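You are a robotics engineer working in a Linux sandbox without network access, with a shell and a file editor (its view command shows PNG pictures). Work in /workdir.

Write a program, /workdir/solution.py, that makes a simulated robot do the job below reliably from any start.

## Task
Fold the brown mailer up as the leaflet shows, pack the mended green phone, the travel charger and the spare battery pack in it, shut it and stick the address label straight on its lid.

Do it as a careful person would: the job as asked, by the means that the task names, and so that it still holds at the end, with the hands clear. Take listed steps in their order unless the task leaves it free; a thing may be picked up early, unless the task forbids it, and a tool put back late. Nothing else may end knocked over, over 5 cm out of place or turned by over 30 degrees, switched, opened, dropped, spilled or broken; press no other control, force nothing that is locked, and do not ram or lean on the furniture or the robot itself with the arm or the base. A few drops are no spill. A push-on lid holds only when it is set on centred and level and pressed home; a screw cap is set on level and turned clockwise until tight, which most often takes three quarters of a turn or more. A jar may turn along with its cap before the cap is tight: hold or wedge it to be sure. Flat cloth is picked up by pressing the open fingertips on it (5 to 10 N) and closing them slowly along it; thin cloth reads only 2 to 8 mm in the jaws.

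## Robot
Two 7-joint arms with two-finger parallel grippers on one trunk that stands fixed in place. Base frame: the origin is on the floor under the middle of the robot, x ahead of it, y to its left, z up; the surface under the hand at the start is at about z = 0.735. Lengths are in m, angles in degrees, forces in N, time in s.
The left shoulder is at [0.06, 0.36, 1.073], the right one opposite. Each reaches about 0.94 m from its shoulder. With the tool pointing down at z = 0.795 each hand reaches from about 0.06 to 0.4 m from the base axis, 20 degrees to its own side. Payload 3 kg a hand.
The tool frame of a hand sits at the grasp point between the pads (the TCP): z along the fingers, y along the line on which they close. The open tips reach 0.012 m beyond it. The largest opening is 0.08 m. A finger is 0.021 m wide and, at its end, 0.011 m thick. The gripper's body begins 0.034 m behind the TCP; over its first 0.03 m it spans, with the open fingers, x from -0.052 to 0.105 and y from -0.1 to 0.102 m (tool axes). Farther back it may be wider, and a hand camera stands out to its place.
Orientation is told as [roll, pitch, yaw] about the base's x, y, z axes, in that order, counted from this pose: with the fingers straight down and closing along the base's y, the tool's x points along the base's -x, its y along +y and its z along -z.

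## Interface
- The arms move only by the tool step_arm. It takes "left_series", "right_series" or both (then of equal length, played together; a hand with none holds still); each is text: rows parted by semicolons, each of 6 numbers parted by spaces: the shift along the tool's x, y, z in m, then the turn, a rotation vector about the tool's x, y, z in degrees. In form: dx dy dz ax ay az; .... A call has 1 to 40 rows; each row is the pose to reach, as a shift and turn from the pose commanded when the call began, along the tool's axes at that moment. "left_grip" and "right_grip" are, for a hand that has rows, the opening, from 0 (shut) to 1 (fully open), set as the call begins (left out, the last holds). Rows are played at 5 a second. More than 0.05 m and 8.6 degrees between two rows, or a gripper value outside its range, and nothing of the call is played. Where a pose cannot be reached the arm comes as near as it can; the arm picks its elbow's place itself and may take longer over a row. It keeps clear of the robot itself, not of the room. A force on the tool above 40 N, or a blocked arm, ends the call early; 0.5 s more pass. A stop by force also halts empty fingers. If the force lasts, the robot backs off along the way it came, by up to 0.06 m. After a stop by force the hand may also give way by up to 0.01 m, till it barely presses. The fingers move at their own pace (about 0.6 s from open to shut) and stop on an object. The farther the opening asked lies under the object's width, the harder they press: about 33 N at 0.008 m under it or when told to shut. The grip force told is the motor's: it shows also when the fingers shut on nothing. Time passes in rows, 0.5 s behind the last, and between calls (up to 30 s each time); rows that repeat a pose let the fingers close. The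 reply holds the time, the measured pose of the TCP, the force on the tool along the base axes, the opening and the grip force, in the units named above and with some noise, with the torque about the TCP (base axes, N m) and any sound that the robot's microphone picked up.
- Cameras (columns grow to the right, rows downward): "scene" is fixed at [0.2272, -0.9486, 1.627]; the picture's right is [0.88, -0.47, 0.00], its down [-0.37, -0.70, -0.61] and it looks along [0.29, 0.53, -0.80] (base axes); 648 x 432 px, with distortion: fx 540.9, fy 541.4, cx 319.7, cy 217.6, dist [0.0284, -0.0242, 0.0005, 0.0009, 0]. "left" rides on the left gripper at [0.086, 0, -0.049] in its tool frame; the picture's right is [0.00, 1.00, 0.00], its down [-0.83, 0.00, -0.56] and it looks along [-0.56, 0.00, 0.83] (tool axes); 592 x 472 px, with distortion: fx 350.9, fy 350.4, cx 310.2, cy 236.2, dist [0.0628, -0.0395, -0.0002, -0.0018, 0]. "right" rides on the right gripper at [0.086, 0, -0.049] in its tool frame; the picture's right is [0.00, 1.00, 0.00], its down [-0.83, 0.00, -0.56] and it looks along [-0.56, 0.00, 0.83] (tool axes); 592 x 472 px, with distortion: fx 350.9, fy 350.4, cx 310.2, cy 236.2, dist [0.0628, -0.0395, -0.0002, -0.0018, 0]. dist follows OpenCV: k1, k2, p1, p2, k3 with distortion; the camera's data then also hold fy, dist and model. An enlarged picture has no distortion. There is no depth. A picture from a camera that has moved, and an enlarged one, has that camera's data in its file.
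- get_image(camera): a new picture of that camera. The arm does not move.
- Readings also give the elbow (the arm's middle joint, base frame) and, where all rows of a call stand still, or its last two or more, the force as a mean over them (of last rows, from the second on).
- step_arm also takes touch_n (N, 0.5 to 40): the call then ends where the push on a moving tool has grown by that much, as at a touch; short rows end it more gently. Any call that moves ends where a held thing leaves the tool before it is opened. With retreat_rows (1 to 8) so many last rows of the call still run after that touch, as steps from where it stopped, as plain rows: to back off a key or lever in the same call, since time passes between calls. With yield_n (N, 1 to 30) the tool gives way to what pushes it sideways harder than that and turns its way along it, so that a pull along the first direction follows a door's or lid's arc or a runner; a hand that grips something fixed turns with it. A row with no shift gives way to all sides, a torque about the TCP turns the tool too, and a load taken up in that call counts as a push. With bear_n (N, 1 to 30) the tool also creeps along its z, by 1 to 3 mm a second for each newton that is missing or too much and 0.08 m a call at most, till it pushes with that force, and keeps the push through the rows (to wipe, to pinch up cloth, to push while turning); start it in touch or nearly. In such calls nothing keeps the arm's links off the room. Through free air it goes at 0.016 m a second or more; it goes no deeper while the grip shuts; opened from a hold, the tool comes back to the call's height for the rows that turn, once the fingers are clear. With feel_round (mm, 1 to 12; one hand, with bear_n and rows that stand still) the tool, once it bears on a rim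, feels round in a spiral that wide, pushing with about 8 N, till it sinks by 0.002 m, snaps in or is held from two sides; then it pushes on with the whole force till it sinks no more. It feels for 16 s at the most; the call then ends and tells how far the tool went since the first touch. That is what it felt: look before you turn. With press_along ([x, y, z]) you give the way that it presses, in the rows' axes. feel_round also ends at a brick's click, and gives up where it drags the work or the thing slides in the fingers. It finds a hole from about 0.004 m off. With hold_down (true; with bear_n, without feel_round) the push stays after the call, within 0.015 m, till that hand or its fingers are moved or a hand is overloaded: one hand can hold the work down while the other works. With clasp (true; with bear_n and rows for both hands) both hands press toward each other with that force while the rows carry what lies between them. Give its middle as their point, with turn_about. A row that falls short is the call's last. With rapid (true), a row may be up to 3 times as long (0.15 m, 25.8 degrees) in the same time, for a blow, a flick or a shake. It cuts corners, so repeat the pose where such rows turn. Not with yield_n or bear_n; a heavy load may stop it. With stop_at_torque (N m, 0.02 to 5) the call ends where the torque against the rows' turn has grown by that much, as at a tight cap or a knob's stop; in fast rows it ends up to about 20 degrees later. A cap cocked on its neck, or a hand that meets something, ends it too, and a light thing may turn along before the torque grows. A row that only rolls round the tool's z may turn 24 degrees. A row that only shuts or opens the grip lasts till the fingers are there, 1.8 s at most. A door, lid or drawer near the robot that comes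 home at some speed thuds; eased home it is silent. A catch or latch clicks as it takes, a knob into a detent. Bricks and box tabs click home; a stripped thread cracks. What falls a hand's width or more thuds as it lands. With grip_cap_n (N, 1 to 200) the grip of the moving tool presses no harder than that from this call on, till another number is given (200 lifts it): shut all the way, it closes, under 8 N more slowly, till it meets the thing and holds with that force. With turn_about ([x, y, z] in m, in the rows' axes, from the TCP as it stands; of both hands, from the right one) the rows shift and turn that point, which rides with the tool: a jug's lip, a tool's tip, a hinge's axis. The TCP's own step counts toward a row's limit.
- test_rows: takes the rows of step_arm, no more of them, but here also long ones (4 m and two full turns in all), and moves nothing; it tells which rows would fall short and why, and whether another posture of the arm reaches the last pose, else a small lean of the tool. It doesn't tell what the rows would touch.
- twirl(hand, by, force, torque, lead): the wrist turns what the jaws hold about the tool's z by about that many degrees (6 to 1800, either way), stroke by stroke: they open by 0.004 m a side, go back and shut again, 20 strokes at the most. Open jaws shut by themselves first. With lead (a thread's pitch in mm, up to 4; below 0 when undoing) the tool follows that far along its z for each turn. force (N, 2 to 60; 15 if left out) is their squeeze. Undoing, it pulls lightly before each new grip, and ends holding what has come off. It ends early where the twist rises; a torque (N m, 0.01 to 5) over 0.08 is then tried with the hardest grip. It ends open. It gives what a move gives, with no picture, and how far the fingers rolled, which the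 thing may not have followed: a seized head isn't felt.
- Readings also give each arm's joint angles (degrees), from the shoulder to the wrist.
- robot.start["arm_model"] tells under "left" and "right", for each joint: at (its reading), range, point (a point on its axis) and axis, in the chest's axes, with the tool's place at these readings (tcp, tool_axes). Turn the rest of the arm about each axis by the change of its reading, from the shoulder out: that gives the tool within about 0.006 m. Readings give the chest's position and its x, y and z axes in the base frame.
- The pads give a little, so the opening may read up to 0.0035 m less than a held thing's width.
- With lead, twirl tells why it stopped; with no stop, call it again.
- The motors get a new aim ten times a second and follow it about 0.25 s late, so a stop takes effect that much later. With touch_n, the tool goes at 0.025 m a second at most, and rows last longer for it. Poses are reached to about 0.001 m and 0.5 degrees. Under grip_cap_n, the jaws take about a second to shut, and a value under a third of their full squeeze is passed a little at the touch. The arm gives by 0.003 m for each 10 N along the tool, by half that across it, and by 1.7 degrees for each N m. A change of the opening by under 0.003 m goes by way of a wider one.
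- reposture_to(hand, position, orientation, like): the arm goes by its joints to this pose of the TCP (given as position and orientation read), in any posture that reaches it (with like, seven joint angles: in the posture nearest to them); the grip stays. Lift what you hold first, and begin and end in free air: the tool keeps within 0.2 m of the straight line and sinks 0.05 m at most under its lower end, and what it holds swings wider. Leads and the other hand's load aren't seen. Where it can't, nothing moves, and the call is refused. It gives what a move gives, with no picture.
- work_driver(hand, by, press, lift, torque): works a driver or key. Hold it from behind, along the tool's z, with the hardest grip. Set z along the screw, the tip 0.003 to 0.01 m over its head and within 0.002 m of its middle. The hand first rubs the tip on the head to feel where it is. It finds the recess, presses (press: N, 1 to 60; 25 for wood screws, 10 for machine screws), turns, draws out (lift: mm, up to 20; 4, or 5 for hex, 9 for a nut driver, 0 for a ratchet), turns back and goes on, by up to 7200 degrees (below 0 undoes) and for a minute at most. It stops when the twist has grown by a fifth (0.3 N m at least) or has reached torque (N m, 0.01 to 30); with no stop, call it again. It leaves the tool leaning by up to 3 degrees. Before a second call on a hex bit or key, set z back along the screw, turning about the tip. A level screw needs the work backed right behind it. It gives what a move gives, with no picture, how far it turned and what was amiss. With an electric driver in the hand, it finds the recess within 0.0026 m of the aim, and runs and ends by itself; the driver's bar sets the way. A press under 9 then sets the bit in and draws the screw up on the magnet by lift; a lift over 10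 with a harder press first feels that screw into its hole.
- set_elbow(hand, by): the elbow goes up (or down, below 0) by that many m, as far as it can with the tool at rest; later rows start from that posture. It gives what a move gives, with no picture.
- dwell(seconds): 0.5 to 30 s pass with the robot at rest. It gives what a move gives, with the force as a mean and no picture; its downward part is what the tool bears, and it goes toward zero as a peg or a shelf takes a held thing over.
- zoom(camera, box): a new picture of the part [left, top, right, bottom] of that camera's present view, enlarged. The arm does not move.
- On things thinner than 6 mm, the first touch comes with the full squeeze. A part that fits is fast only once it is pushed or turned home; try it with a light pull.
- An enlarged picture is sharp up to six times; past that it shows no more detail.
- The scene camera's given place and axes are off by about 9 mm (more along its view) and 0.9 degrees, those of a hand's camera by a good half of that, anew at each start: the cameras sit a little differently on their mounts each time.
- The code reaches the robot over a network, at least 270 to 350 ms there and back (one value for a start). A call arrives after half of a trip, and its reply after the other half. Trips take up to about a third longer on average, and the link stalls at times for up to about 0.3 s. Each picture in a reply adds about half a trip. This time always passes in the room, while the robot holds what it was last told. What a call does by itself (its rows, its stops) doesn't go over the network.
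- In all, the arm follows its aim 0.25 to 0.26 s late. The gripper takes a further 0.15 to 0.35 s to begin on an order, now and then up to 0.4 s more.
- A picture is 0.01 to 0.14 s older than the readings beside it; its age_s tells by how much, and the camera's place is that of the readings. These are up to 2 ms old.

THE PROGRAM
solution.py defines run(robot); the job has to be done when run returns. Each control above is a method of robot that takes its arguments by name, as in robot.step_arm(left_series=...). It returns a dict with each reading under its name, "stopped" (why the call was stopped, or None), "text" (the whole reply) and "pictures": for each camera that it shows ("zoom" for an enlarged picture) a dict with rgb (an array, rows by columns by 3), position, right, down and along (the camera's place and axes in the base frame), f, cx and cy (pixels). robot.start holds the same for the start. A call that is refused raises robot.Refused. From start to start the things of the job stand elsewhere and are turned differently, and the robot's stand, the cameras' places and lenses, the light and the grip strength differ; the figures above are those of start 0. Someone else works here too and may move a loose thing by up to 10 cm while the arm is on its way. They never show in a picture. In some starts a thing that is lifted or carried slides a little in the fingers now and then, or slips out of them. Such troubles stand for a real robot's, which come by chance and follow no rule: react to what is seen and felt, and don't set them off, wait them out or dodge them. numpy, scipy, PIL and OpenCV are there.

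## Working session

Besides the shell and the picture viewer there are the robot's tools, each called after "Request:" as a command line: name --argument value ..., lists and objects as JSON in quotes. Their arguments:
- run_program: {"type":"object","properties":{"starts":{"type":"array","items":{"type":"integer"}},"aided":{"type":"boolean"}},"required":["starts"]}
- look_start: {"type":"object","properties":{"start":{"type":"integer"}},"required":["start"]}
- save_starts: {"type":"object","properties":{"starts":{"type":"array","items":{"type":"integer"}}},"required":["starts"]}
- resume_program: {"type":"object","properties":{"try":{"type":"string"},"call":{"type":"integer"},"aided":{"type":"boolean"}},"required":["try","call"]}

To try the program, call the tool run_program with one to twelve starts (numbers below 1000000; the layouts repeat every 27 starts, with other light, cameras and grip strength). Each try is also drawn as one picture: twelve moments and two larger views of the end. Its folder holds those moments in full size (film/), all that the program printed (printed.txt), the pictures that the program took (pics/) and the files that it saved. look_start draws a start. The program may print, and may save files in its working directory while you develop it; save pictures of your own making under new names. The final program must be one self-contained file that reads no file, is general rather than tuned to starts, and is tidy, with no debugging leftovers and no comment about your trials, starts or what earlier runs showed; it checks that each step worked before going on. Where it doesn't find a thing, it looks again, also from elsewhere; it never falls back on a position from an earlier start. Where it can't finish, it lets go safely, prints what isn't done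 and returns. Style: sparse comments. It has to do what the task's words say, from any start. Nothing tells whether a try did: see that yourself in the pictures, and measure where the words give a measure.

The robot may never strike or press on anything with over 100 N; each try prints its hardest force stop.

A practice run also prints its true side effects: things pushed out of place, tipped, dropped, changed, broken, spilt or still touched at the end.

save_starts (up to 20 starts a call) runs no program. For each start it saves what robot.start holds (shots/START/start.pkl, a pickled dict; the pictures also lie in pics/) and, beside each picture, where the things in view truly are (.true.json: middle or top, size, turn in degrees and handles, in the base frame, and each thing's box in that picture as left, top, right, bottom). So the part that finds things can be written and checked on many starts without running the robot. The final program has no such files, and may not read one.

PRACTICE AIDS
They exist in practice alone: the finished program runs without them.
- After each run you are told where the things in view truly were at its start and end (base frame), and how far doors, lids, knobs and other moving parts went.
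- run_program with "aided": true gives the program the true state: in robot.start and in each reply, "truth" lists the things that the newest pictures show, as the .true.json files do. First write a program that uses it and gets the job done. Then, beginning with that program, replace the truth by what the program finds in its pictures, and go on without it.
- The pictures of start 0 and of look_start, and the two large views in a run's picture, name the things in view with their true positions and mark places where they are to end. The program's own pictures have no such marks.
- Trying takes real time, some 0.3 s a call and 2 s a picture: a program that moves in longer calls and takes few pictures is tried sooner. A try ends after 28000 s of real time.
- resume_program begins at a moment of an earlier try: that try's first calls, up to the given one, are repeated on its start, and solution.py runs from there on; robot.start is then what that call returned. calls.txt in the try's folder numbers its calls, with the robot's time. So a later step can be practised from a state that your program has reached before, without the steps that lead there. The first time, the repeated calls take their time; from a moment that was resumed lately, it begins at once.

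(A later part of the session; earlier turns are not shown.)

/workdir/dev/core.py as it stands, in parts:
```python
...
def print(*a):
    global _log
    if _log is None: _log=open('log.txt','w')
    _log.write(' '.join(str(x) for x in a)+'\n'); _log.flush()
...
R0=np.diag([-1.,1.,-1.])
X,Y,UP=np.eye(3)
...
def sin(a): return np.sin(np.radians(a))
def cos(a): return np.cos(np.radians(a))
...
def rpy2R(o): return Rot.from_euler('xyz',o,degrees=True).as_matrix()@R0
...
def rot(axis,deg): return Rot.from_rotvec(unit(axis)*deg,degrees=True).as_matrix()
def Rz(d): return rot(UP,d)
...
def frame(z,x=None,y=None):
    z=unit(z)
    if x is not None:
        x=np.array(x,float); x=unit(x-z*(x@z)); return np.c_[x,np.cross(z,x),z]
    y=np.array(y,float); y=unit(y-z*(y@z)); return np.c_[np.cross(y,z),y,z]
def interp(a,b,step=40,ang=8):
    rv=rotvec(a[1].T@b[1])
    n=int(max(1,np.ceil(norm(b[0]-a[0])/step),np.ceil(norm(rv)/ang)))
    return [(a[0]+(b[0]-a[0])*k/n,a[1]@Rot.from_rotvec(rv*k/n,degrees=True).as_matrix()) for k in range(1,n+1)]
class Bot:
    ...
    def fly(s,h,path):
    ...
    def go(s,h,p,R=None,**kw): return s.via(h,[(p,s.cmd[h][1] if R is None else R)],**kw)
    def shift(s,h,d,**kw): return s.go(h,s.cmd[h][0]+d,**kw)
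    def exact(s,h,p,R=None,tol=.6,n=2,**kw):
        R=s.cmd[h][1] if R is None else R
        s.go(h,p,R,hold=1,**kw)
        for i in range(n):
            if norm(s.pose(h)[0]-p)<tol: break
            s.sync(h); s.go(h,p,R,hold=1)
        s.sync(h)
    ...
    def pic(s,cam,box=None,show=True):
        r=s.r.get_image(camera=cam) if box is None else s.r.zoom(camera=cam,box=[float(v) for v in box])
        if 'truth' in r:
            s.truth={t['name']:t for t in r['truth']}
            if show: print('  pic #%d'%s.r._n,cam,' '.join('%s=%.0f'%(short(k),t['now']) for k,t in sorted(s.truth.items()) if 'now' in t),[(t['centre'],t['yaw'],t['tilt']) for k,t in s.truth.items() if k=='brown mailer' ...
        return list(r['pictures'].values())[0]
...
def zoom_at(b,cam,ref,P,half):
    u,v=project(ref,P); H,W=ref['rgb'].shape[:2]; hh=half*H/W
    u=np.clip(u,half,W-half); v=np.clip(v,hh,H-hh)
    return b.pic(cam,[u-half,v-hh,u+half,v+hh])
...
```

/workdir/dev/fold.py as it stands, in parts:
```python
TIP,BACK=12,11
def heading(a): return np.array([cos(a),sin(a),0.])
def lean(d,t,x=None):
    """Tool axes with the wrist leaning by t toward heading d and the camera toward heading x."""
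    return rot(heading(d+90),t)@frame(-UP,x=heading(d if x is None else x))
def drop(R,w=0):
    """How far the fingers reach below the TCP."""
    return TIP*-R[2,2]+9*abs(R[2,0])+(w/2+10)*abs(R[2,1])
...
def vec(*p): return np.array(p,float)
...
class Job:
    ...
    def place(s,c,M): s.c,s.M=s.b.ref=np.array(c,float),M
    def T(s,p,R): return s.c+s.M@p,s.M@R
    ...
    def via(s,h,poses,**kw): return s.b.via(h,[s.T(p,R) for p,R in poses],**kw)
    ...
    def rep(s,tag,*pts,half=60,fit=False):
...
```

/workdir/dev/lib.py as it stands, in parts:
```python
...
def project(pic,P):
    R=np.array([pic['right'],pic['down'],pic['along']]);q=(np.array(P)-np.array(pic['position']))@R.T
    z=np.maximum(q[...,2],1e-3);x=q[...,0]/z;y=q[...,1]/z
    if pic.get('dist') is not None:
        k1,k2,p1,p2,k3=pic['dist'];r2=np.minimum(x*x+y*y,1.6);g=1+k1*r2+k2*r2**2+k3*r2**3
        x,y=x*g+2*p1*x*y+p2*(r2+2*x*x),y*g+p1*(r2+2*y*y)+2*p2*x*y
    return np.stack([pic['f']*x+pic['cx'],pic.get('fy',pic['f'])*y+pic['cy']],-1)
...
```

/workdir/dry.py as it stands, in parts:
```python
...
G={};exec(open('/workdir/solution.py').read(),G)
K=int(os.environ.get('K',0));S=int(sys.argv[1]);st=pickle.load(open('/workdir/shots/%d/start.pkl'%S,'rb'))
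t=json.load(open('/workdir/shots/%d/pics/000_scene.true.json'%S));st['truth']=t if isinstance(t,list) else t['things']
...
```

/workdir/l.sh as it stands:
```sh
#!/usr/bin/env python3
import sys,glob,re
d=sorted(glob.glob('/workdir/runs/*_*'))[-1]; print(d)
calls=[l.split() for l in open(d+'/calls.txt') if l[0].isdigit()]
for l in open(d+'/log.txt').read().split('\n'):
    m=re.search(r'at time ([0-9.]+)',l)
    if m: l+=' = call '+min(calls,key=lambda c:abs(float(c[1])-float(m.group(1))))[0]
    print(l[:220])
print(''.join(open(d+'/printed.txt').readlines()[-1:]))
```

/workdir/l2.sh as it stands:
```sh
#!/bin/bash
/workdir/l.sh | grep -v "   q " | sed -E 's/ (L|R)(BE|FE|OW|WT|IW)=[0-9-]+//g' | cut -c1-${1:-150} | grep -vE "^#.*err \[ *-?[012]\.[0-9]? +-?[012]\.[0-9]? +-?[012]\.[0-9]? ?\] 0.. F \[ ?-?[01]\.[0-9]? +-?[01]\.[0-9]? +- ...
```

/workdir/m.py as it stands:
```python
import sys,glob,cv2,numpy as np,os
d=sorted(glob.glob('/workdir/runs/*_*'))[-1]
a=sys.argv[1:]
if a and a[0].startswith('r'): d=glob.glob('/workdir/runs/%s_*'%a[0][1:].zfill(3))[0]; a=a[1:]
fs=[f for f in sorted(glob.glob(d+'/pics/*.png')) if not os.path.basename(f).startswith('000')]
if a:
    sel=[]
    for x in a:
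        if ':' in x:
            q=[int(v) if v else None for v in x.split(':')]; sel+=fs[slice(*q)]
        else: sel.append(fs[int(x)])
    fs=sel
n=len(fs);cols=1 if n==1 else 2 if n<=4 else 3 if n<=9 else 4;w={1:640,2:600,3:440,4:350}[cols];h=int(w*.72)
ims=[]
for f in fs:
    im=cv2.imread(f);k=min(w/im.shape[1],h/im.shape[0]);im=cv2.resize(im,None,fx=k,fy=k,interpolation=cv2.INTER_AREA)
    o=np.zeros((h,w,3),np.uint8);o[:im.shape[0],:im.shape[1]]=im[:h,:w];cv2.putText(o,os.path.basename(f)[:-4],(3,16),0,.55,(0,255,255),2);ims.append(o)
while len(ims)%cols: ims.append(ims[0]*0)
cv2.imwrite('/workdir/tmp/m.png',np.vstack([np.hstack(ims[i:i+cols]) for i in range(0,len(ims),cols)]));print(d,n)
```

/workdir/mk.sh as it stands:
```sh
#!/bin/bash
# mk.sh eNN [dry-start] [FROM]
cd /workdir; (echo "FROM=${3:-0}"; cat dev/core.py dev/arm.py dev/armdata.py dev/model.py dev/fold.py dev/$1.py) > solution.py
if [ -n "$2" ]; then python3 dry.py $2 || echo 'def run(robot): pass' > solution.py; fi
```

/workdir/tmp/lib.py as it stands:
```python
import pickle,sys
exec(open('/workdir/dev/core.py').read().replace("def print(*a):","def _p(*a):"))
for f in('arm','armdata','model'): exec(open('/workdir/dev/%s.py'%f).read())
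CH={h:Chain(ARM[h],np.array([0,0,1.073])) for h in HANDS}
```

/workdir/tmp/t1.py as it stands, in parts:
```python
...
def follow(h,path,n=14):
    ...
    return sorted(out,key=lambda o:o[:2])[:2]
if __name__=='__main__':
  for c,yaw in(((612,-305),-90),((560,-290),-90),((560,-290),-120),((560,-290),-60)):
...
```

View /workdir/tmp/m.png

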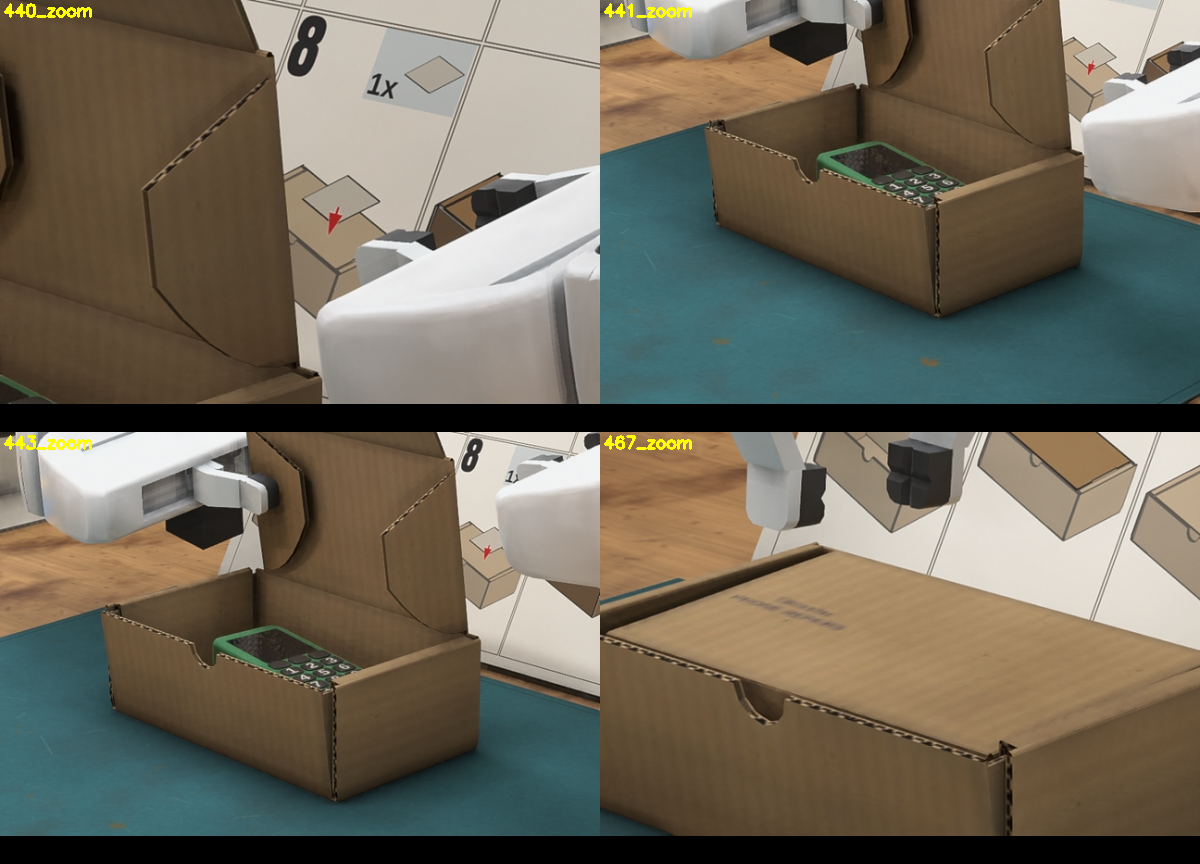

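```bash
cd /workdir; tail -2 runs/086_start7/calls.txt; cat > dev/e24.py <<'E'
def run(robot):
    j=s=Job(robot); b=s.b; s.top=150; s.free=1
    j.place(vec(629,-318,738.5),Rz(-90))
    L=vec(466,21,810.3); yaw=-95; F=heading(yaw+90)
    if robot.start['time']<1: j.fly('right',vec(25,-28,130),lean(0,0,0))
    b.go('right',vec(560,-560,1000))
    h='left'; b.shift(h,UP*80)
    R=lean(0,0,180); R=rot(Y,34)@R0
    b.fly(h,[(vec(480,20,1000),rpy2R([0,34,0]))]); b.pic('left'); print(b.truth.get('address label'),b.truth.get('label feeder'))
    zoom_at(b,'scene',s.sc,L,30)
    a=42
    def grip(d,dz=0,cam=1):
        R=frame(F*cos(a)-UP*sin(a),x=cam*np.cross(UP,F)); return L+F*(d-40)+UP*dz,R
    b.fly(h,[grip(-50,40),grip(5)])
    b.go(h,*grip(-25,3),grip=30); b.pic('left'); zoom_at(b,'scene',s.sc,L,40)
    b.exact(h,*grip(4,3)); b.pic('left'); zoom_at(b,'scene',s.sc,L,40)
    b.shift(h,0,grip=0,hold=5,soft=True); b.pic('left'); zoom_at(b,'scene',s.sc,L,40)
    for k in range(4):
        b.shift(h,-F*8+UP*14,step=3,hold=2,soft=True); zoom_at(b,'scene',s.sc,L+UP*20,50); print(b.truth.get('address label'))
    b.shift(h,-F*8+UP*40,step=6,hold=2,soft=True); zoom_at(b,'scene',s.sc,L+UP*70,50); print(b.truth.get('address label')); b.pic('left')
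E
./mk.sh e24 7; grep " q " tmp/log.txt
```

```text
406 801.0 s step_arm
407 801.3 s zoom
dry ok gap 74 29 calls 32 s
   q 19 [-52.   25.2  53.6 127.6 -31.4  41.2 -66.6] [-52.   25.2  53.6 127.6 -31.4  41.2 -66.6]
   q 20 [ 32.1  20.1   0.4 100.8  17.3  88.8  27.5] [ 32.1  20.1   0.4 100.8  17.3  88.8  27.5]
   q 19 [  51.7    9.6    0.4  148.2 -111.6   35.9   61.7] [  51.7    9.6    0.4  148.2 -111.6   35.9   61.7]
```

Request:
resume_program --try "086_start7" --call 407 --aided true

```text
start 7: the program ran to its end; ended at 840 s after 28 calls; force stops 0; side effects: pk label is still touched; picture: runs/087_start7/film.png
truly, at the start (base frame, m): brown mailer middle [0.547, -0.282, 0.738], turned 132.0 degrees; mended green phone middle [0.558, -0.632, 0.743], turned 1.0 degrees; brown mailer inside top [0.544, -0.285, 0.74], turned 132.0 degrees; travel charger middle [0.399, -0.657, 0.745], turned 134.0 degrees; spare battery pack middle [0.644, -0.739, 0.743], turned 92.0 degrees; address label middle [0.466, 0.021, 0.81], turned -95.0 degrees; brown mailer right front ear middle [0.533, -0.145, 0.738], turned to -0.0 degrees (shut 90.0, open 0.0); label feeder middle [0.509, 0.017, 0.772], turned -95.0 degrees; brown mailer front wall middle [0.608, -0.228, 0.738], turned to 0.0 degrees (shut 90.0, open 0.0); brown mailer left lid wing middle [0.495, -0.468, 0.738], turned to 0.0 degrees (shut 90.0, open 0.0); brown mailer right outer wall middle [0.465, -0.189, 0.738], turned to -0.0 degrees (shut 90.0, open 0.0); brown mailer tuck flap middle [0.368, -0.441, 0.738], turned to -0.0 degrees (shut 90.0, open 0.0); brown mailer right wall top middle [0.442, -0.164, 0.738], turned to -0.0 degrees (shut 90.0, open 0.0); brown mailer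 lid middle [0.425, -0.39, 0.738], turned to -0.0 degrees (shut 90.0, open 0.0); brown mailer right inner wall middle [0.421, -0.139, 0.738], turned to -0.0 degrees (shut 90.0, open 0.0); brown mailer left back ear middle [0.561, -0.42, 0.738], turned to 0.0 degrees (shut 90.0, open 0.0)
truly, at the end (base frame, m): brown mailer middle [0.627, -0.318, 0.738], turned -91.0 degrees; address label middle [0.419, 0.022, 0.88], turned -95.0 degrees; label feeder middle [0.507, 0.017, 0.772], turned -95.0 degrees; thumb nut middle [0.39, 0.155, 0.744], turned 90.0 degrees; thumb nut middle [0.465, 0.155, 0.744], turned 90.0 degrees; brown mailer right wall top middle [0.626, -0.409, 0.8], turned to 83.7 degrees (shut 90.0, open 0.0); thumb nut middle [0.39, 0.225, 0.744], turned 90.0 degrees; thumb nut middle [0.465, 0.225, 0.744], turned 90.0 degrees; brown mailer right front ear middle [0.593, -0.408, 0.77], turned to 89.5 degrees (shut 90.0, open 0.0); brown mailer right outer wall middle [0.626, -0.412, 0.769], turned to 89.5 degrees (shut 90.0, open 0.0); brown mailer right inner wall middle [0.626, -0.405, 0.771], turned to 95.6 degrees (shut 90.0, open 0.0); brown mailer right lid wing middle [0.631, -0.399, 0.775], turned to 92.6 degrees (shut 90.0, open 0.0); brown mailer lid middle [0.631, -0.318, 0.797], turned to 95.0 degrees (shut 90.0, open 0.0); brown mailer front wall middle [0.572, -0.318, 0.768], turned to 82.7 degrees (shut 90.0, open 0.0); brown mailer tuck flap middle [0.58, -0.318, 0.768], turned to 84.0 degrees (shut 90.0, open 0.0); brown mailer back wall middle [0.68, -0.319, 0.769], turned to 87.6 degrees (shut 90.0, open 0.0)
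truly, parts that move: brown mailer right front ear turns from 90 (shut) to 0 (open) degrees: -0 at the start, -0 to 89.5 on the way, 89.5 at the end; brown mailer front wall turns from 90 (shut) to 0 (open) degrees: 0 at the start, 0 to 83.1 on the way, 82.7 at the end; brown mailer left lid wing turns from 90 (shut) to 0 (open) degrees: 0 at the start, -3.2 to 172 on the way, 103.3 at the end; brown mailer right outer wall turns from 90 (shut) to 0 (open) degrees: -0 at the start, -0 to 89.5 on the way, 89.5 at the end; brown mailer tuck flap turns from 90 (shut) to 0 (open) degrees: -0 at the start, -0 to 104.1 on the way, 84 at the end; brown mailer right wall top turns from 90 (shut) to 0 (open) degrees: -0 at the start, -0 to 84.5 on the way, 83.7 at the end; brown mailer lid turns from 90 (shut) to 0 (open) degrees: -0 at the start, -36.3 to 95 on the way, 95 at the end; brown mailer right inner wall turns from 90 (shut) to 0 (open) degrees: -0 at the start, -0 to 95.6 on the way, 95.6 at the end
```

```bash
cd /workdir; ./l.sh | cut -c1-250| grep -v " q "; python3 m.py
```

```text
/workdir/runs/087_start7
#3 t=804 r [240.6 -66.1 261.7] err [-1.4  2.9  0.2] 0.1 F [ 0.2 -0.2  0.6] w 40.0 g 386 
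#4 t=805 l [-187.6   47.9  259.6] err [-2.8 -1.   0.1] 0.2 F [-1.2 -0.4 -0.3] w 34.1 g 359 
#5 t=809 l [-337.4 -148.6  262. ] err [0.6 0.4 0.5] 0.0 F [-0.5  0.2 -1.2] w 34.1 g 361 
  pic #6 left L=95 RFE=90 RIW=96 RLW=93 ROW=90 RWT=84 [([0.627, -0.318, 0.738], -91.0, 0)]
{'name': 'address label', 'centre': [0.466, 0.021, 0.81], 'size': [0.062, 0.08, 0.0], 'yaw': -95.0, 'tilt': 0, 'foot_top_z': [0.81, 0.811]} {'name': 'label feeder', 'centre': [0.509, 0.017, 0.772], 'size': [0.12, 0.118, 
  pic #7 scene L=95 RFE=90 RIW=96 ROW=90 RWT=84 [([0.627, -0.318, 0.738], -91.0, 0)]
#8 t=814 l [-346.1 -252.2  111.4] err [ 0.7  0.5 -0.4] 0.1 F [ 0.5 -0.  -0.6] w 34.1 g 483 
#9 t=816 l [-345.7 -227.1   73.7] err [-1.   0.7 -1.1] 0.1 F [-1.8  0.2 -0.6] w 30.3 g 508 
  pic #10 left RFE=90 RIW=96 ROW=90 RWT=84 [([0.627, -0.318, 0.738], -91.0, 0)]
  pic #11 scene RFE=90 RIW=96 ROW=90 RWT=84 [([0.627, -0.318, 0.738], -91.0, 0)]
#12 t=818 l [-342.8 -198.1   73.9] err [-0.7  0.8 -0.9] 0.1 F [-0.  -0.4 -0.6] w 30.3 g 505 
#13 t=819 l [-342.3 -199.    75.1] err [-0.2 -0.1  0.3] 0.1 F [ 0.3 -0.4 -0.8] w 30.3 g 503 
  pic #14 left RFE=90 RIW=96 ROW=90 RWT=84 [([0.627, -0.318, 0.738], -91.0, 0)]
  pic #15 scene RFE=90 RIW=96 ROW=90 RWT=84 [([0.627, -0.318, 0.738], -91.0, 0)]
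#16 t=823 l [-342.4 -200.7   81.3] err [-0.1 -1.7  6.2] 1.0 F [-4.1 -4.1 14.8] w 5.5 g 501 
  pic #17 left RFE=90 RIW=96 ROW=90 RWT=84 [([0.627, -0.318, 0.738], -91.0, 0)]
  pic #18 scene RFE=90 RIW=96 ROW=90 RWT=84 [([0.627, -0.318, 0.738], -91.0, 0)]
#19 t=826 l [-342.1 -207.1   89.8] err [ 0.9 -0.1  0.7] 0.0 F [ 0.1 -0.4  0.1] w 0.1 g 496 
  pic #20 scene RFE=90 RIW=96 ROW=90 RWT=84 [([0.627, -0.318, 0.738], -91.0, 0)]
{'name': 'address label', 'centre': [0.459, 0.02, 0.818], 'size': [0.062, 0.08, 0.0], 'yaw': -95.0, 'tilt': 12, 'foot_top_z': [0.809, 0.827]}
#21 t=829 l [-343.2 -213.8  104.6] err [0.5 1.1 1.5] 0.0 F [-0.1 -0.3  0. ] w 0.1 g 487 
  pic #22 scene RFE=90 RIW=96 ROW=90 RWT=84 [([0.627, -0.318, 0.738], -91.0, 0)]
{'name': 'address label', 'centre': [0.452, 0.021, 0.826], 'size': [0.062, 0.08, 0.0], 'yaw': -95.0, 'tilt': 22, 'foot_top_z': [0.81, 0.842]}
#23 t=832 l [-343.2 -222.9  116.9] err [ 1.2  0.  -0.2] 0.0 F [-0.1 -0.4  0. ] w 0.1 g 479 
  pic #24 scene L=95 RFE=90 RIW=96 ROW=90 RWT=84 [([0.627, -0.318, 0.738], -91.0, 0)]
{'name': 'address label', 'centre': [0.44, 0.022, 0.832], 'size': [0.062, 0.08, 0.0], 'yaw': -95.0, 'tilt': 33, 'foot_top_z': [0.81, 0.854]}
#25 t=835 l [-343.2 -231.9  132.2] err [ 1.9 -1.   1.1] 0.0 F [-0.2 -0.2 -0.1] w 0.1 g 468 
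  pic #26 scene L=95 RFE=90 RIW=96 ROW=90 RWT=84 [([0.627, -0.318, 0.738], -91.0, 0)]
{'name': 'address label', 'centre': [0.427, 0.022, 0.841], 'size': [0.062, 0.08, 0.0], 'yaw': -95.0, 'tilt': 46, 'foot_top_z': [0.813, 0.87]}
#27 t=838 l [-343.4 -239.5  171. ] err [ 2.4 -0.7 -0.1] 0.0 F [0.1 0.2 0.3] w 0.1 g 446 
  pic #28 scene L=95 RFE=90 RIW=96 ROW=90 RWT=84 [([0.627, -0.318, 0.738], -91.0, 0)]
{'name': 'address label', 'centre': [0.419, 0.022, 0.88], 'size': [0.062, 0.08, 0.0], 'yaw': -95.0, 'tilt': 46, 'foot_top_z': [0.852, 0.908]}
  pic #29 left L=95 RFE=90 RIW=96 ROW=90 RWT=84 [([0.627, -0.318, 0.738], -91.0, 0)]


/workdir/runs/087_start7 16
```

View /workdir/tmp/m.png

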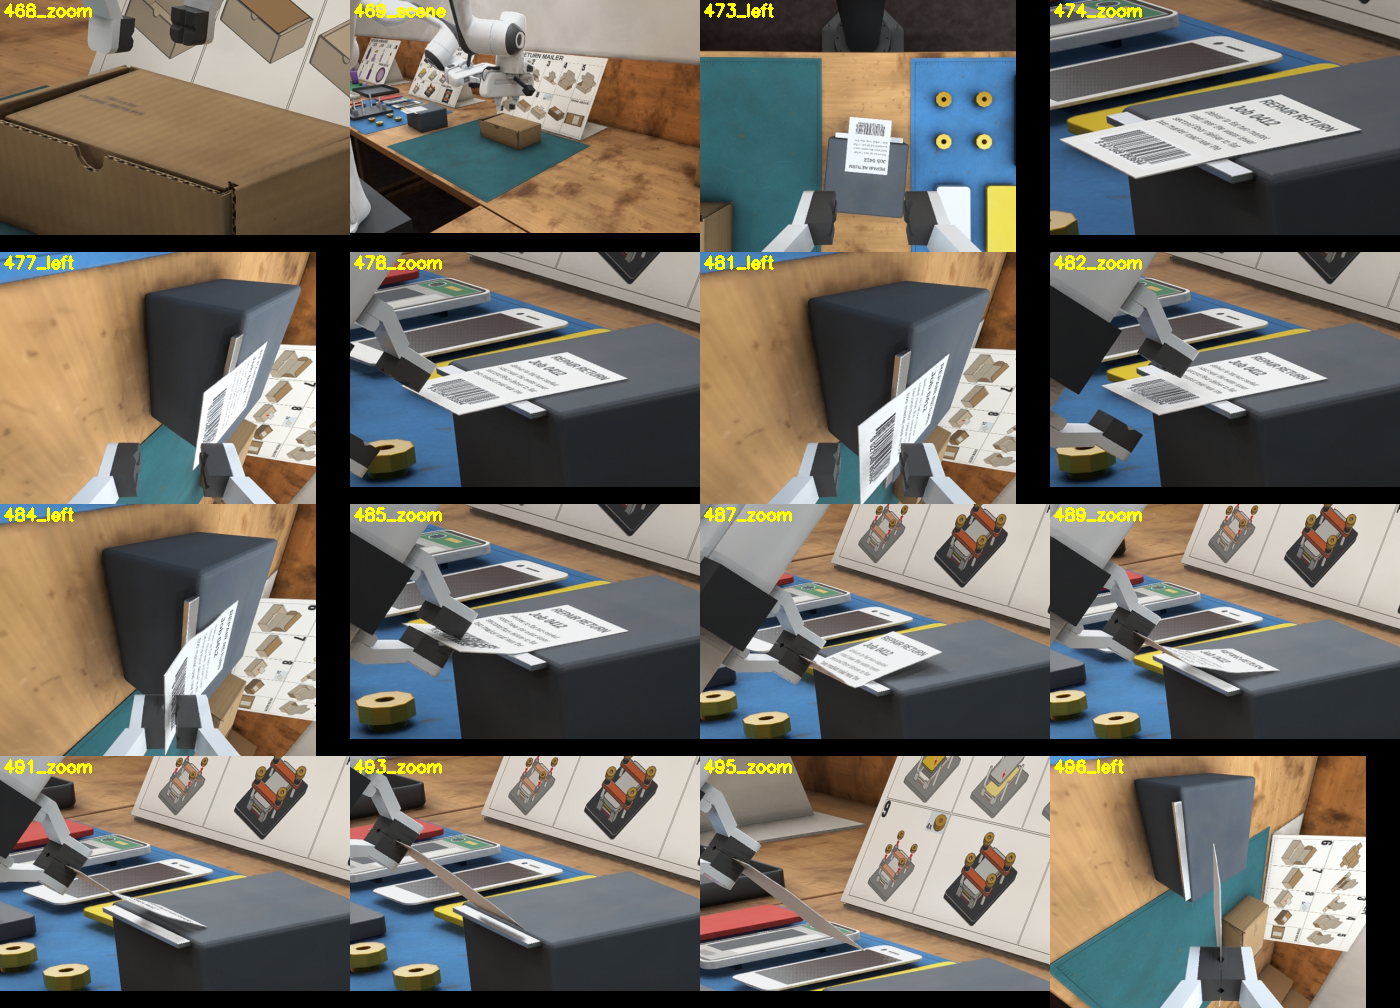

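```bash
cd /workdir; cat >> dev/fold.py <<'E'
    def take_label(s,L,yaw):
        h='left'; b=s.b; F=heading(yaw); R=frame(F*cos(42)-UP*sin(42),x=np.cross(UP,F)); P=lambda d,z:(L+F*(d-40)+UP*z,R)
        b.fly(h,[P(-50,60),P(0,8),P(-35,100),s.T(*s.label_pose(0,90)),s.T(*s.label_pose(1))])
        b.go(h,*P(-25,8),grip=34); b.exact(h,*P(1,7)); b.shift(h,0,grip=0,hold=5,soft=True)
        b.via(h,[P(-7,21),P(-30,62)],step=4,loose=True); b.via(h,[P(-35,100)],loose=True)
    def label_pose(s,k,up=0):
        R=frame(Y*cos(42)-UP*sin(42),x=-X); span_,high=[np.interp(k,[0,.25,.5,.75,1],v) for v in((49,57,63,67,68),(50,39,28,18,10))]
        return vec(20,41-span_,62+high+up)-R[:,2]*TIP,R
    def lay_label(s):
        h,g='left','right'; RG=lean(0,50,0); tip=lambda z:vec(32,27,62+z+drop(RG,0))-RG[:,2]*TIP*[1,1,0]
        s.via(h,[s.label_pose(0,90),s.label_pose(0,12)],step=25,loose=True); p,R=s.label_pose(0,6); s.b.exact(h,*s.T(p,R)); s.rep('label over',(20,0,70),half=50); print(s.b.truth.get('address label'))
        for k in(0,.25,.5,.75,1):
            s.via(h,[s.label_pose(k)],step=3,hold=1,loose=True); s.rep('label %.2f'%k,(20,0,70),half=50); print(s.b.truth.get('address label'))
        s.b.fly(g,[s.T(tip(0)+vec(120,0,100),RG),s.T(tip(0),RG)])
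        s.via(g,[(tip(25)+X*30,RG),(tip(6),RG)],grip=0,hold=1); s.shift(g,-UP*10,step=2,hold=2); s.rep('label pinned',(20,0,70),half=50)
        p,R=s.label_pose(1)
        s.go(h,p+R[:,1]*np.sign(R[2,1])*4,grip=9,hold=2,loose=True); s.rep('label open',(20,0,70),half=50)
        s.shift(h,-Y*14+UP*2,step=2,loose=True); s.rep('label left',(20,0,70),half=50)
        s.shift(h,-Y*20+UP*6,step=3,loose=True); s.rep('label left',(20,0,70),half=50); print(s.b.truth.get('address label'))
        s.shift(h,vec(-120,-20,120))
        s.shift(g,UP*30,step=10); R=lean(0,0,-90)
        s.go(g,vec(20,31,100),R,grip=22)
        s.via(g,[(vec(20,y,62+TIP+dz+.045*(y-50)),R) for y in(30,10,-10,-29) for dz in(6,0,-3,-3,6)],step=8); s.shift(g,UP*60); s.rep('label pressed',(20,0,70),half=50); print(s.b.truth.get('address label'))
E
cat > dev/e24.py <<'E'
def run(robot):
    j=s=Job(robot); b=s.b; s.top=150; s.free=1; s.A.update(FW=83,BW=88,L=95,LOW=90,ROW=90,LWT=90,RWT=90,LIW=90,RIW=90,TF=88,LLW=93,RLW=93,LFE=90,RFE=90,LBE=90,RBE=90)
    j.place(vec(627,-318,738.5),Rz(-90.6))
    if robot.start['time']<1: j.fly('right',vec(25,-28,130),lean(0,0,0))
    b.go('right',vec(560,-560,1000)); b.shift('left',UP*80)
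    s.take_label(vec(466,21,810.3),-5); s.lay_label()
    b.fly('right',[(vec(600,-330,980),rpy2R([0,34,0]))]); b.pic('right')
E
./mk.sh e24 7; grep " q " tmp/log.txt
```

```text
   q 19 [-52.6  25.   54.1 128.1 -31.4  41.1 -65.8] [-52.6  25.   54.1 128.1 -31.4  41.1 -65.8]Traceback (most recent call last):
  File "/workdir/dry.py", line 81, in <module>
    m=Mock();G['run'](m);seen={}
             ~~~~~~~~^^^
  File "<string>", line 575, in run
  File "<string>", line 549, in take_label
  File "<string>", line 61, in fly
Trouble: out of reach
```

Request:
resume_program --try "086_start7" --call 407 --aided true

```text
start 7: the program ran to its end; ended at 801 s after 0 calls; force stops 0; side effects: none; picture: runs/088_start7/film.png
truly, at the start (base frame, m): brown mailer middle [0.547, -0.282, 0.738], turned 132.0 degrees; mended green phone middle [0.558, -0.632, 0.743], turned 1.0 degrees; brown mailer inside top [0.544, -0.285, 0.74], turned 132.0 degrees; travel charger middle [0.399, -0.657, 0.745], turned 134.0 degrees; spare battery pack middle [0.644, -0.739, 0.743], turned 92.0 degrees; address label middle [0.466, 0.021, 0.81], turned -95.0 degrees; brown mailer right front ear middle [0.533, -0.145, 0.738], turned to -0.0 degrees (shut 90.0, open 0.0); label feeder middle [0.509, 0.017, 0.772], turned -95.0 degrees; brown mailer front wall middle [0.608, -0.228, 0.738], turned to 0.0 degrees (shut 90.0, open 0.0); brown mailer left lid wing middle [0.495, -0.468, 0.738], turned to 0.0 degrees (shut 90.0, open 0.0); brown mailer right outer wall middle [0.465, -0.189, 0.738], turned to -0.0 degrees (shut 90.0, open 0.0); brown mailer tuck flap middle [0.368, -0.441, 0.738], turned to -0.0 degrees (shut 90.0, open 0.0); brown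 mailer right wall top middle [0.442, -0.164, 0.738], turned to -0.0 degrees (shut 90.0, open 0.0); brown mailer lid middle [0.425, -0.39, 0.738], turned to -0.0 degrees (shut 90.0, open 0.0); brown mailer right inner wall middle [0.421, -0.139, 0.738], turned to -0.0 degrees (shut 90.0, open 0.0); brown mailer left back ear middle [0.561, -0.42, 0.738], turned to 0.0 degrees (shut 90.0, open 0.0)
truly, at the end (base frame, m): brown mailer middle [0.627, -0.318, 0.738], turned -91.0 degrees; mended green phone middle [0.632, -0.322, 0.768], turned -4.0 degrees; address label middle [0.466, 0.021, 0.81], turned -95.0 degrees; brown mailer lid middle [0.631, -0.318, 0.797], turned to 95.0 degrees (shut 90.0, open 0.0); brown mailer tuck flap middle [0.58, -0.318, 0.768], turned to 84.0 degrees (shut 90.0, open 0.0); brown mailer right wall top middle [0.626, -0.409, 0.8], turned to 83.7 degrees (shut 90.0, open 0.0); brown mailer front wall middle [0.572, -0.318, 0.768], turned to 82.7 degrees (shut 90.0, open 0.0); brown mailer right lid wing middle [0.631, -0.399, 0.775], turned to 92.6 degrees (shut 90.0, open 0.0); brown mailer right front ear middle [0.593, -0.408, 0.77], turned to 89.5 degrees (shut 90.0, open 0.0); brown mailer right inner wall middle [0.626, -0.405, 0.771], turned to 95.6 degrees (shut 90.0, open 0.0); brown mailer right outer wall middle [0.626, -0.412, 0.769], turned to 89.5 degrees (shut 90.0, open 0.0); brown mailer back wall middle [0.68, -0.319, 0.769], turned to 87.6 degrees (shut 90.0, open 0.0); brown mailer left wall top middle [0.628, -0.228, 0.8], turned to 79.6 degrees (shut 90.0, open 0.0); brown mailer left lid wing middle [0.633, -0.242, 0.775], turned to 103.3 degrees (shut 90.0, open 0.0); brown mailer left front ear middle [0.596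, -0.228, 0.77], turned to 89.4 degrees (shut 90.0, open 0.0); brown mailer left inner wall middle [0.628, -0.232, 0.771], turned to 99.6 degrees (shut 90.0, open 0.0)
truly, parts that move: brown mailer right front ear turns from 90 (shut) to 0 (open) degrees: -0 at the start, -0 to 89.5 on the way, 89.5 at the end; brown mailer front wall turns from 90 (shut) to 0 (open) degrees: 0 at the start, 0 to 82.7 on the way, 82.7 at the end; brown mailer left lid wing turns from 90 (shut) to 0 (open) degrees: 0 at the start, 0 to 103.3 on the way, 103.3 at the end; brown mailer right outer wall turns from 90 (shut) to 0 (open) degrees: -0 at the start, -0 to 89.5 on the way, 89.5 at the end; brown mailer tuck flap turns from 90 (shut) to 0 (open) degrees: -0 at the start, -0 to 84 on the way, 84 at the end; brown mailer right wall top turns from 90 (shut) to 0 (open) degrees: -0 at the start, -0 to 83.7 on the way, 83.7 at the end; brown mailer lid turns from 90 (shut) to 0 (open) degrees: -0 at the start, -0 to 95 on the way, 95 at the end; brown mailer right inner wall turns from 90 (shut) to 0 (open) degrees: -0 at the start, -0 to 95.6 on the way, 95.6 at the end
```

```bash
cd /workdir; ./l2.sh | sed "s/'name': 'address label', //;s/'size': \[0.062, 0.08, 0.0\], //"; python3 m.py -12:
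```

```text
/workdir/runs/088_start7
/workdir/runs/088_start7 1
Traceback (most recent call last):
  File "/workdir/l.sh", line 5, in <module>
    for l in open(d+'/log.txt').read().split('\n'):
             ~~~~^^^^^^^^^^^^^^
FileNotFoundError: [Errno 2] No such file or directory: '/workdir/runs/088_start7/log.txt'
```

View /workdir/tmp/m.png

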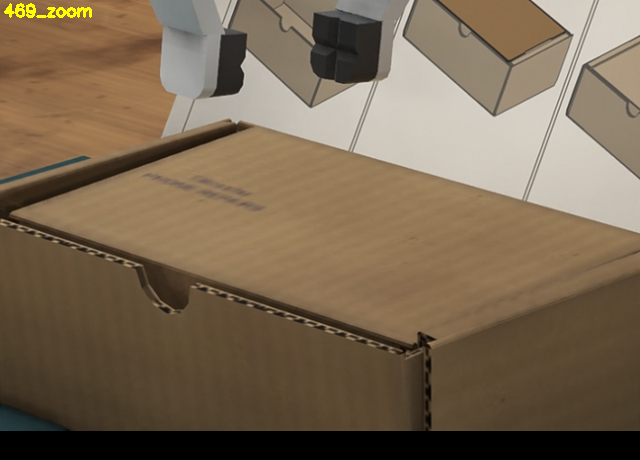

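```bash
cd /workdir; ./mk.sh e24; cd tmp; cat > t2.py <<'E'
from t1 import *
import warnings; warnings.simplefilter('ignore')
for cam in(1,-1):
  for L in((466,21),(446,-31),(473,-85),(623,15)):
   for c,yaw in(((627,-318),-90),((560,-300),-90),((560,-260),-120)):
    j.place(vec(*c,738.5),Rz(yaw)); F=heading(0); R=frame(F*cos(42)-UP*sin(42),x=cam*np.cross(UP,F)); P=lambda d,z:(s.M.T@(vec(*L,810)+F*(d-40)+UP*z-s.c),s.M.T@R)
    lp=lambda k,u=0:(s.label_pose(k,u)[0],frame(Y*cos(42)-UP*sin(42),x=-X*cam))
    print(cam,L,c,yaw,*(follow('left',[P(-30,20),P(0,8),P(-35,100),lp(0,90),lp(1),(lp(1)[0]-Y*35,lp(1)[1])],10)+[()])[0])
E
python3 t2.py
```

```text
1 (466, 21) (627, -318) -90 5 -2 2 92 [-28 -97 115 143 107  33 -79] [-94 -90 117  47  23  42 -20]
1 (466, 21) (560, -300) -90 0 -26 4 105 [  90   20  -38  142 -105   27   67] [ 80  63 -25  71 -40  38  11]
1 (466, 21) (560, -260) -120 0 -26 4 105 [  -9   30   60  145 -115   59   54] [  13   62   51   98 -125   45   16]
1 (446, -31) (627, -318) -90 5 -2 2 88 [-27 -97 113 138  96  34 -69] [-94 -91 115  47  26  42 -21]
1 (446, -31) (560, -300) -90 0 -31 4 105 [  50   19    8  138 -100   42   58] [ 58  61   9  68 -73  51  20]
1 (446, -31) (560, -260) -120 0 -31 4 105 [ 67  19  -9 138 -98  37  59] [  67   48  -18   92 -101    9   38]
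1 (473, -85) (627, -318) -90 6 -2 2 98 [-54 -57 118 137   0   0  -6] [-116  -97  142    8   -9   59  -11]
1 (473, -85) (560, -300) -90 0 -33 2 105 [ 90  29 -33 128 -84  27  52] [ 78  62 -22  71 -43  38  12]
1 (473, -85) (560, -260) -120 0 -42 4 105 [ 40  26  20 128 -98  47  51] [  40   48   16   94 -112   26   29]
1 (623, 15) (627, -318) -90 6 -2 2 86 [-84 -55 126 134   6 -17 -29] [-116  -97  142    8   -9   59  -11]
1 (623, 15) (560, -300) -90 0 -30 2 105 [   9   31   30  124 -116   40   45] [ 44  66  33  68 -93  63  22]
1 (623, 15) (560, -260) -120 0 -29 2 105 [ -20   50   60  127 -125   60   34] [   8   67   57   99 -128   50   12]
-1 (466, 21) (627, -318) -90 6 -2 2 103 [ -23   50   73  147 -123   77 -135] [  58   97   44    8  -94   62 -188]
-1 (466, 21) (560, -300) -90 0 -26 4 105 [  62   16  -10  143 -107   36 -116] [  67   60   -5   69  -61   45 -162]
-1 (466, 21) (560, -260) -120 0 -26 4 105 [  38   16   14  144 -109   41 -119] [  44   47   12   94 -110   23 -150]
-1 (446, -31) (627, -318) -90 6 -2 2 100 [ 111   31  -54  138  -88   19 -119] [  64   97  -38    8   -9   59 -191]
-1 (446, -31) (560, -300) -90 0 -31 4 105 [  42   19   17  139 -101   45 -122] [  54   62   16   68  -79   55 -159]
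-1 (446, -31) (560, -260) -120 0 -29 7 105 [  51   19    7  138 -100   42 -122] [  51   46    2   93 -107   19 -147]
-1 (473, -85) (627, -318) -90 6 -2 2 100 [  63   25   -4  128  -92   38 -128] [  64   97  -38    8   -9   59 -191]
-1 (473, -85) (560, -300) -90 0 -2 2 105 [ -16   92   80  134 -141  107 -155] [  25   97   84   71 -142   90 -170]
-1 (473, -85) (560, -260) -120 0 -29 7 105 [  50   25    9  128  -95   43 -128] [  49   46    5   94 -108   20 -148]
-1 (623, 15) (627, -318) -90 6 -2 2 100 [  78   38  -44  119 -110    9 -114] [  64   97  -38    8   -9   59 -191]
-1 (623, 15) (560, -300) -90 0 -32 2 105 [  22   29   16  123 -114   35 -131] [  50   63   22   68  -84   57 -158]
-1 (623, 15) (560, -260) -120 0 -30 7 105 [  23   29   14  123 -114   34 -131] [  38   48   18   95 -112   26 -152]
```

```bash
cd /workdir; python3 - <<'E'
import json,glob,collections
names=collections.Counter()
for f in sorted(glob.glob('shots/*/pics/*.true.json')):
    t=json.load(open(f));t=t if isinstance(t,list) else t['things']
    for x in t:
        if 'mailer' in x['name']: continue
        names[x['name']]+=1
        if x['name']=='leaflet': print(f[6:22],x['centre'],x.get('size'),x.get('yaw'),x.get('tilt'),x.get('foot_top_z'))
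print(names)
E
cat > tmp/ortho.py <<'E'
import pickle,sys,cv2,numpy as np
from lib import *
def ortho(pic,z=736,box=(150,1000,-1000,150),res=3):
    xs=np.arange(box[1],box[0],-res);ys=np.arange(box[3],box[2],-res)
    P=np.stack(np.broadcast_arrays(xs[:,None],ys[None],z),-1).astype(float);uv=project(pic,P).astype(np.float32)
    return cv2.remap(pic['rgb'],uv[...,0],uv[...,1],cv2.INTER_LINEAR)
if __name__=='__main__':
    ims=[]
    for s in map(int,sys.argv[1:]):
        st=pickle.load(open('/workdir/shots/%d/start.pkl'%s,'rb'));im=np.ascontiguousarray(ortho(st['pictures']['scene'])[...,::-1])
        for x in range(200,1000,100): cv2.line(im,(0,(1000-x)//3),(8 if x%500 else 20,(1000-x)//3),(0,255,255))
        for x in range(200,1000,100):
            for y in range(100,-1000,-100): cv2.circle(im,((150-y)//3,(1000-x)//3),1,(0,0,255) if y==-300 or x==500 else(0,255,255),-1)
        cv2.putText(im,str(s),(3,16),0,.6,(0,255,255),2);ims.append(im)
    while len(ims)%4: ims.append(ims[0]*0)
    cv2.imwrite('/workdir/tmp/m.png',np.vstack([np.hstack(ims[i:i+4]) for i in range(0,len(ims),4)]))
E
cd tmp; python3 ortho.py $(seq 0 19)
```

```text
Counter({'thumb nut': 78, 'mended green phone': 60, 'travel charger': 60, 'spare battery pack': 60, 'address label': 60, 'label feeder': 60, 'pressure plate': 21, 'coin motor': 12, 'charging board': 12, 'earpiece': 9, 'main board': 9, 'front camera': 6, 'orange battery': 6, 'yellow rubber pad': 3})
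```

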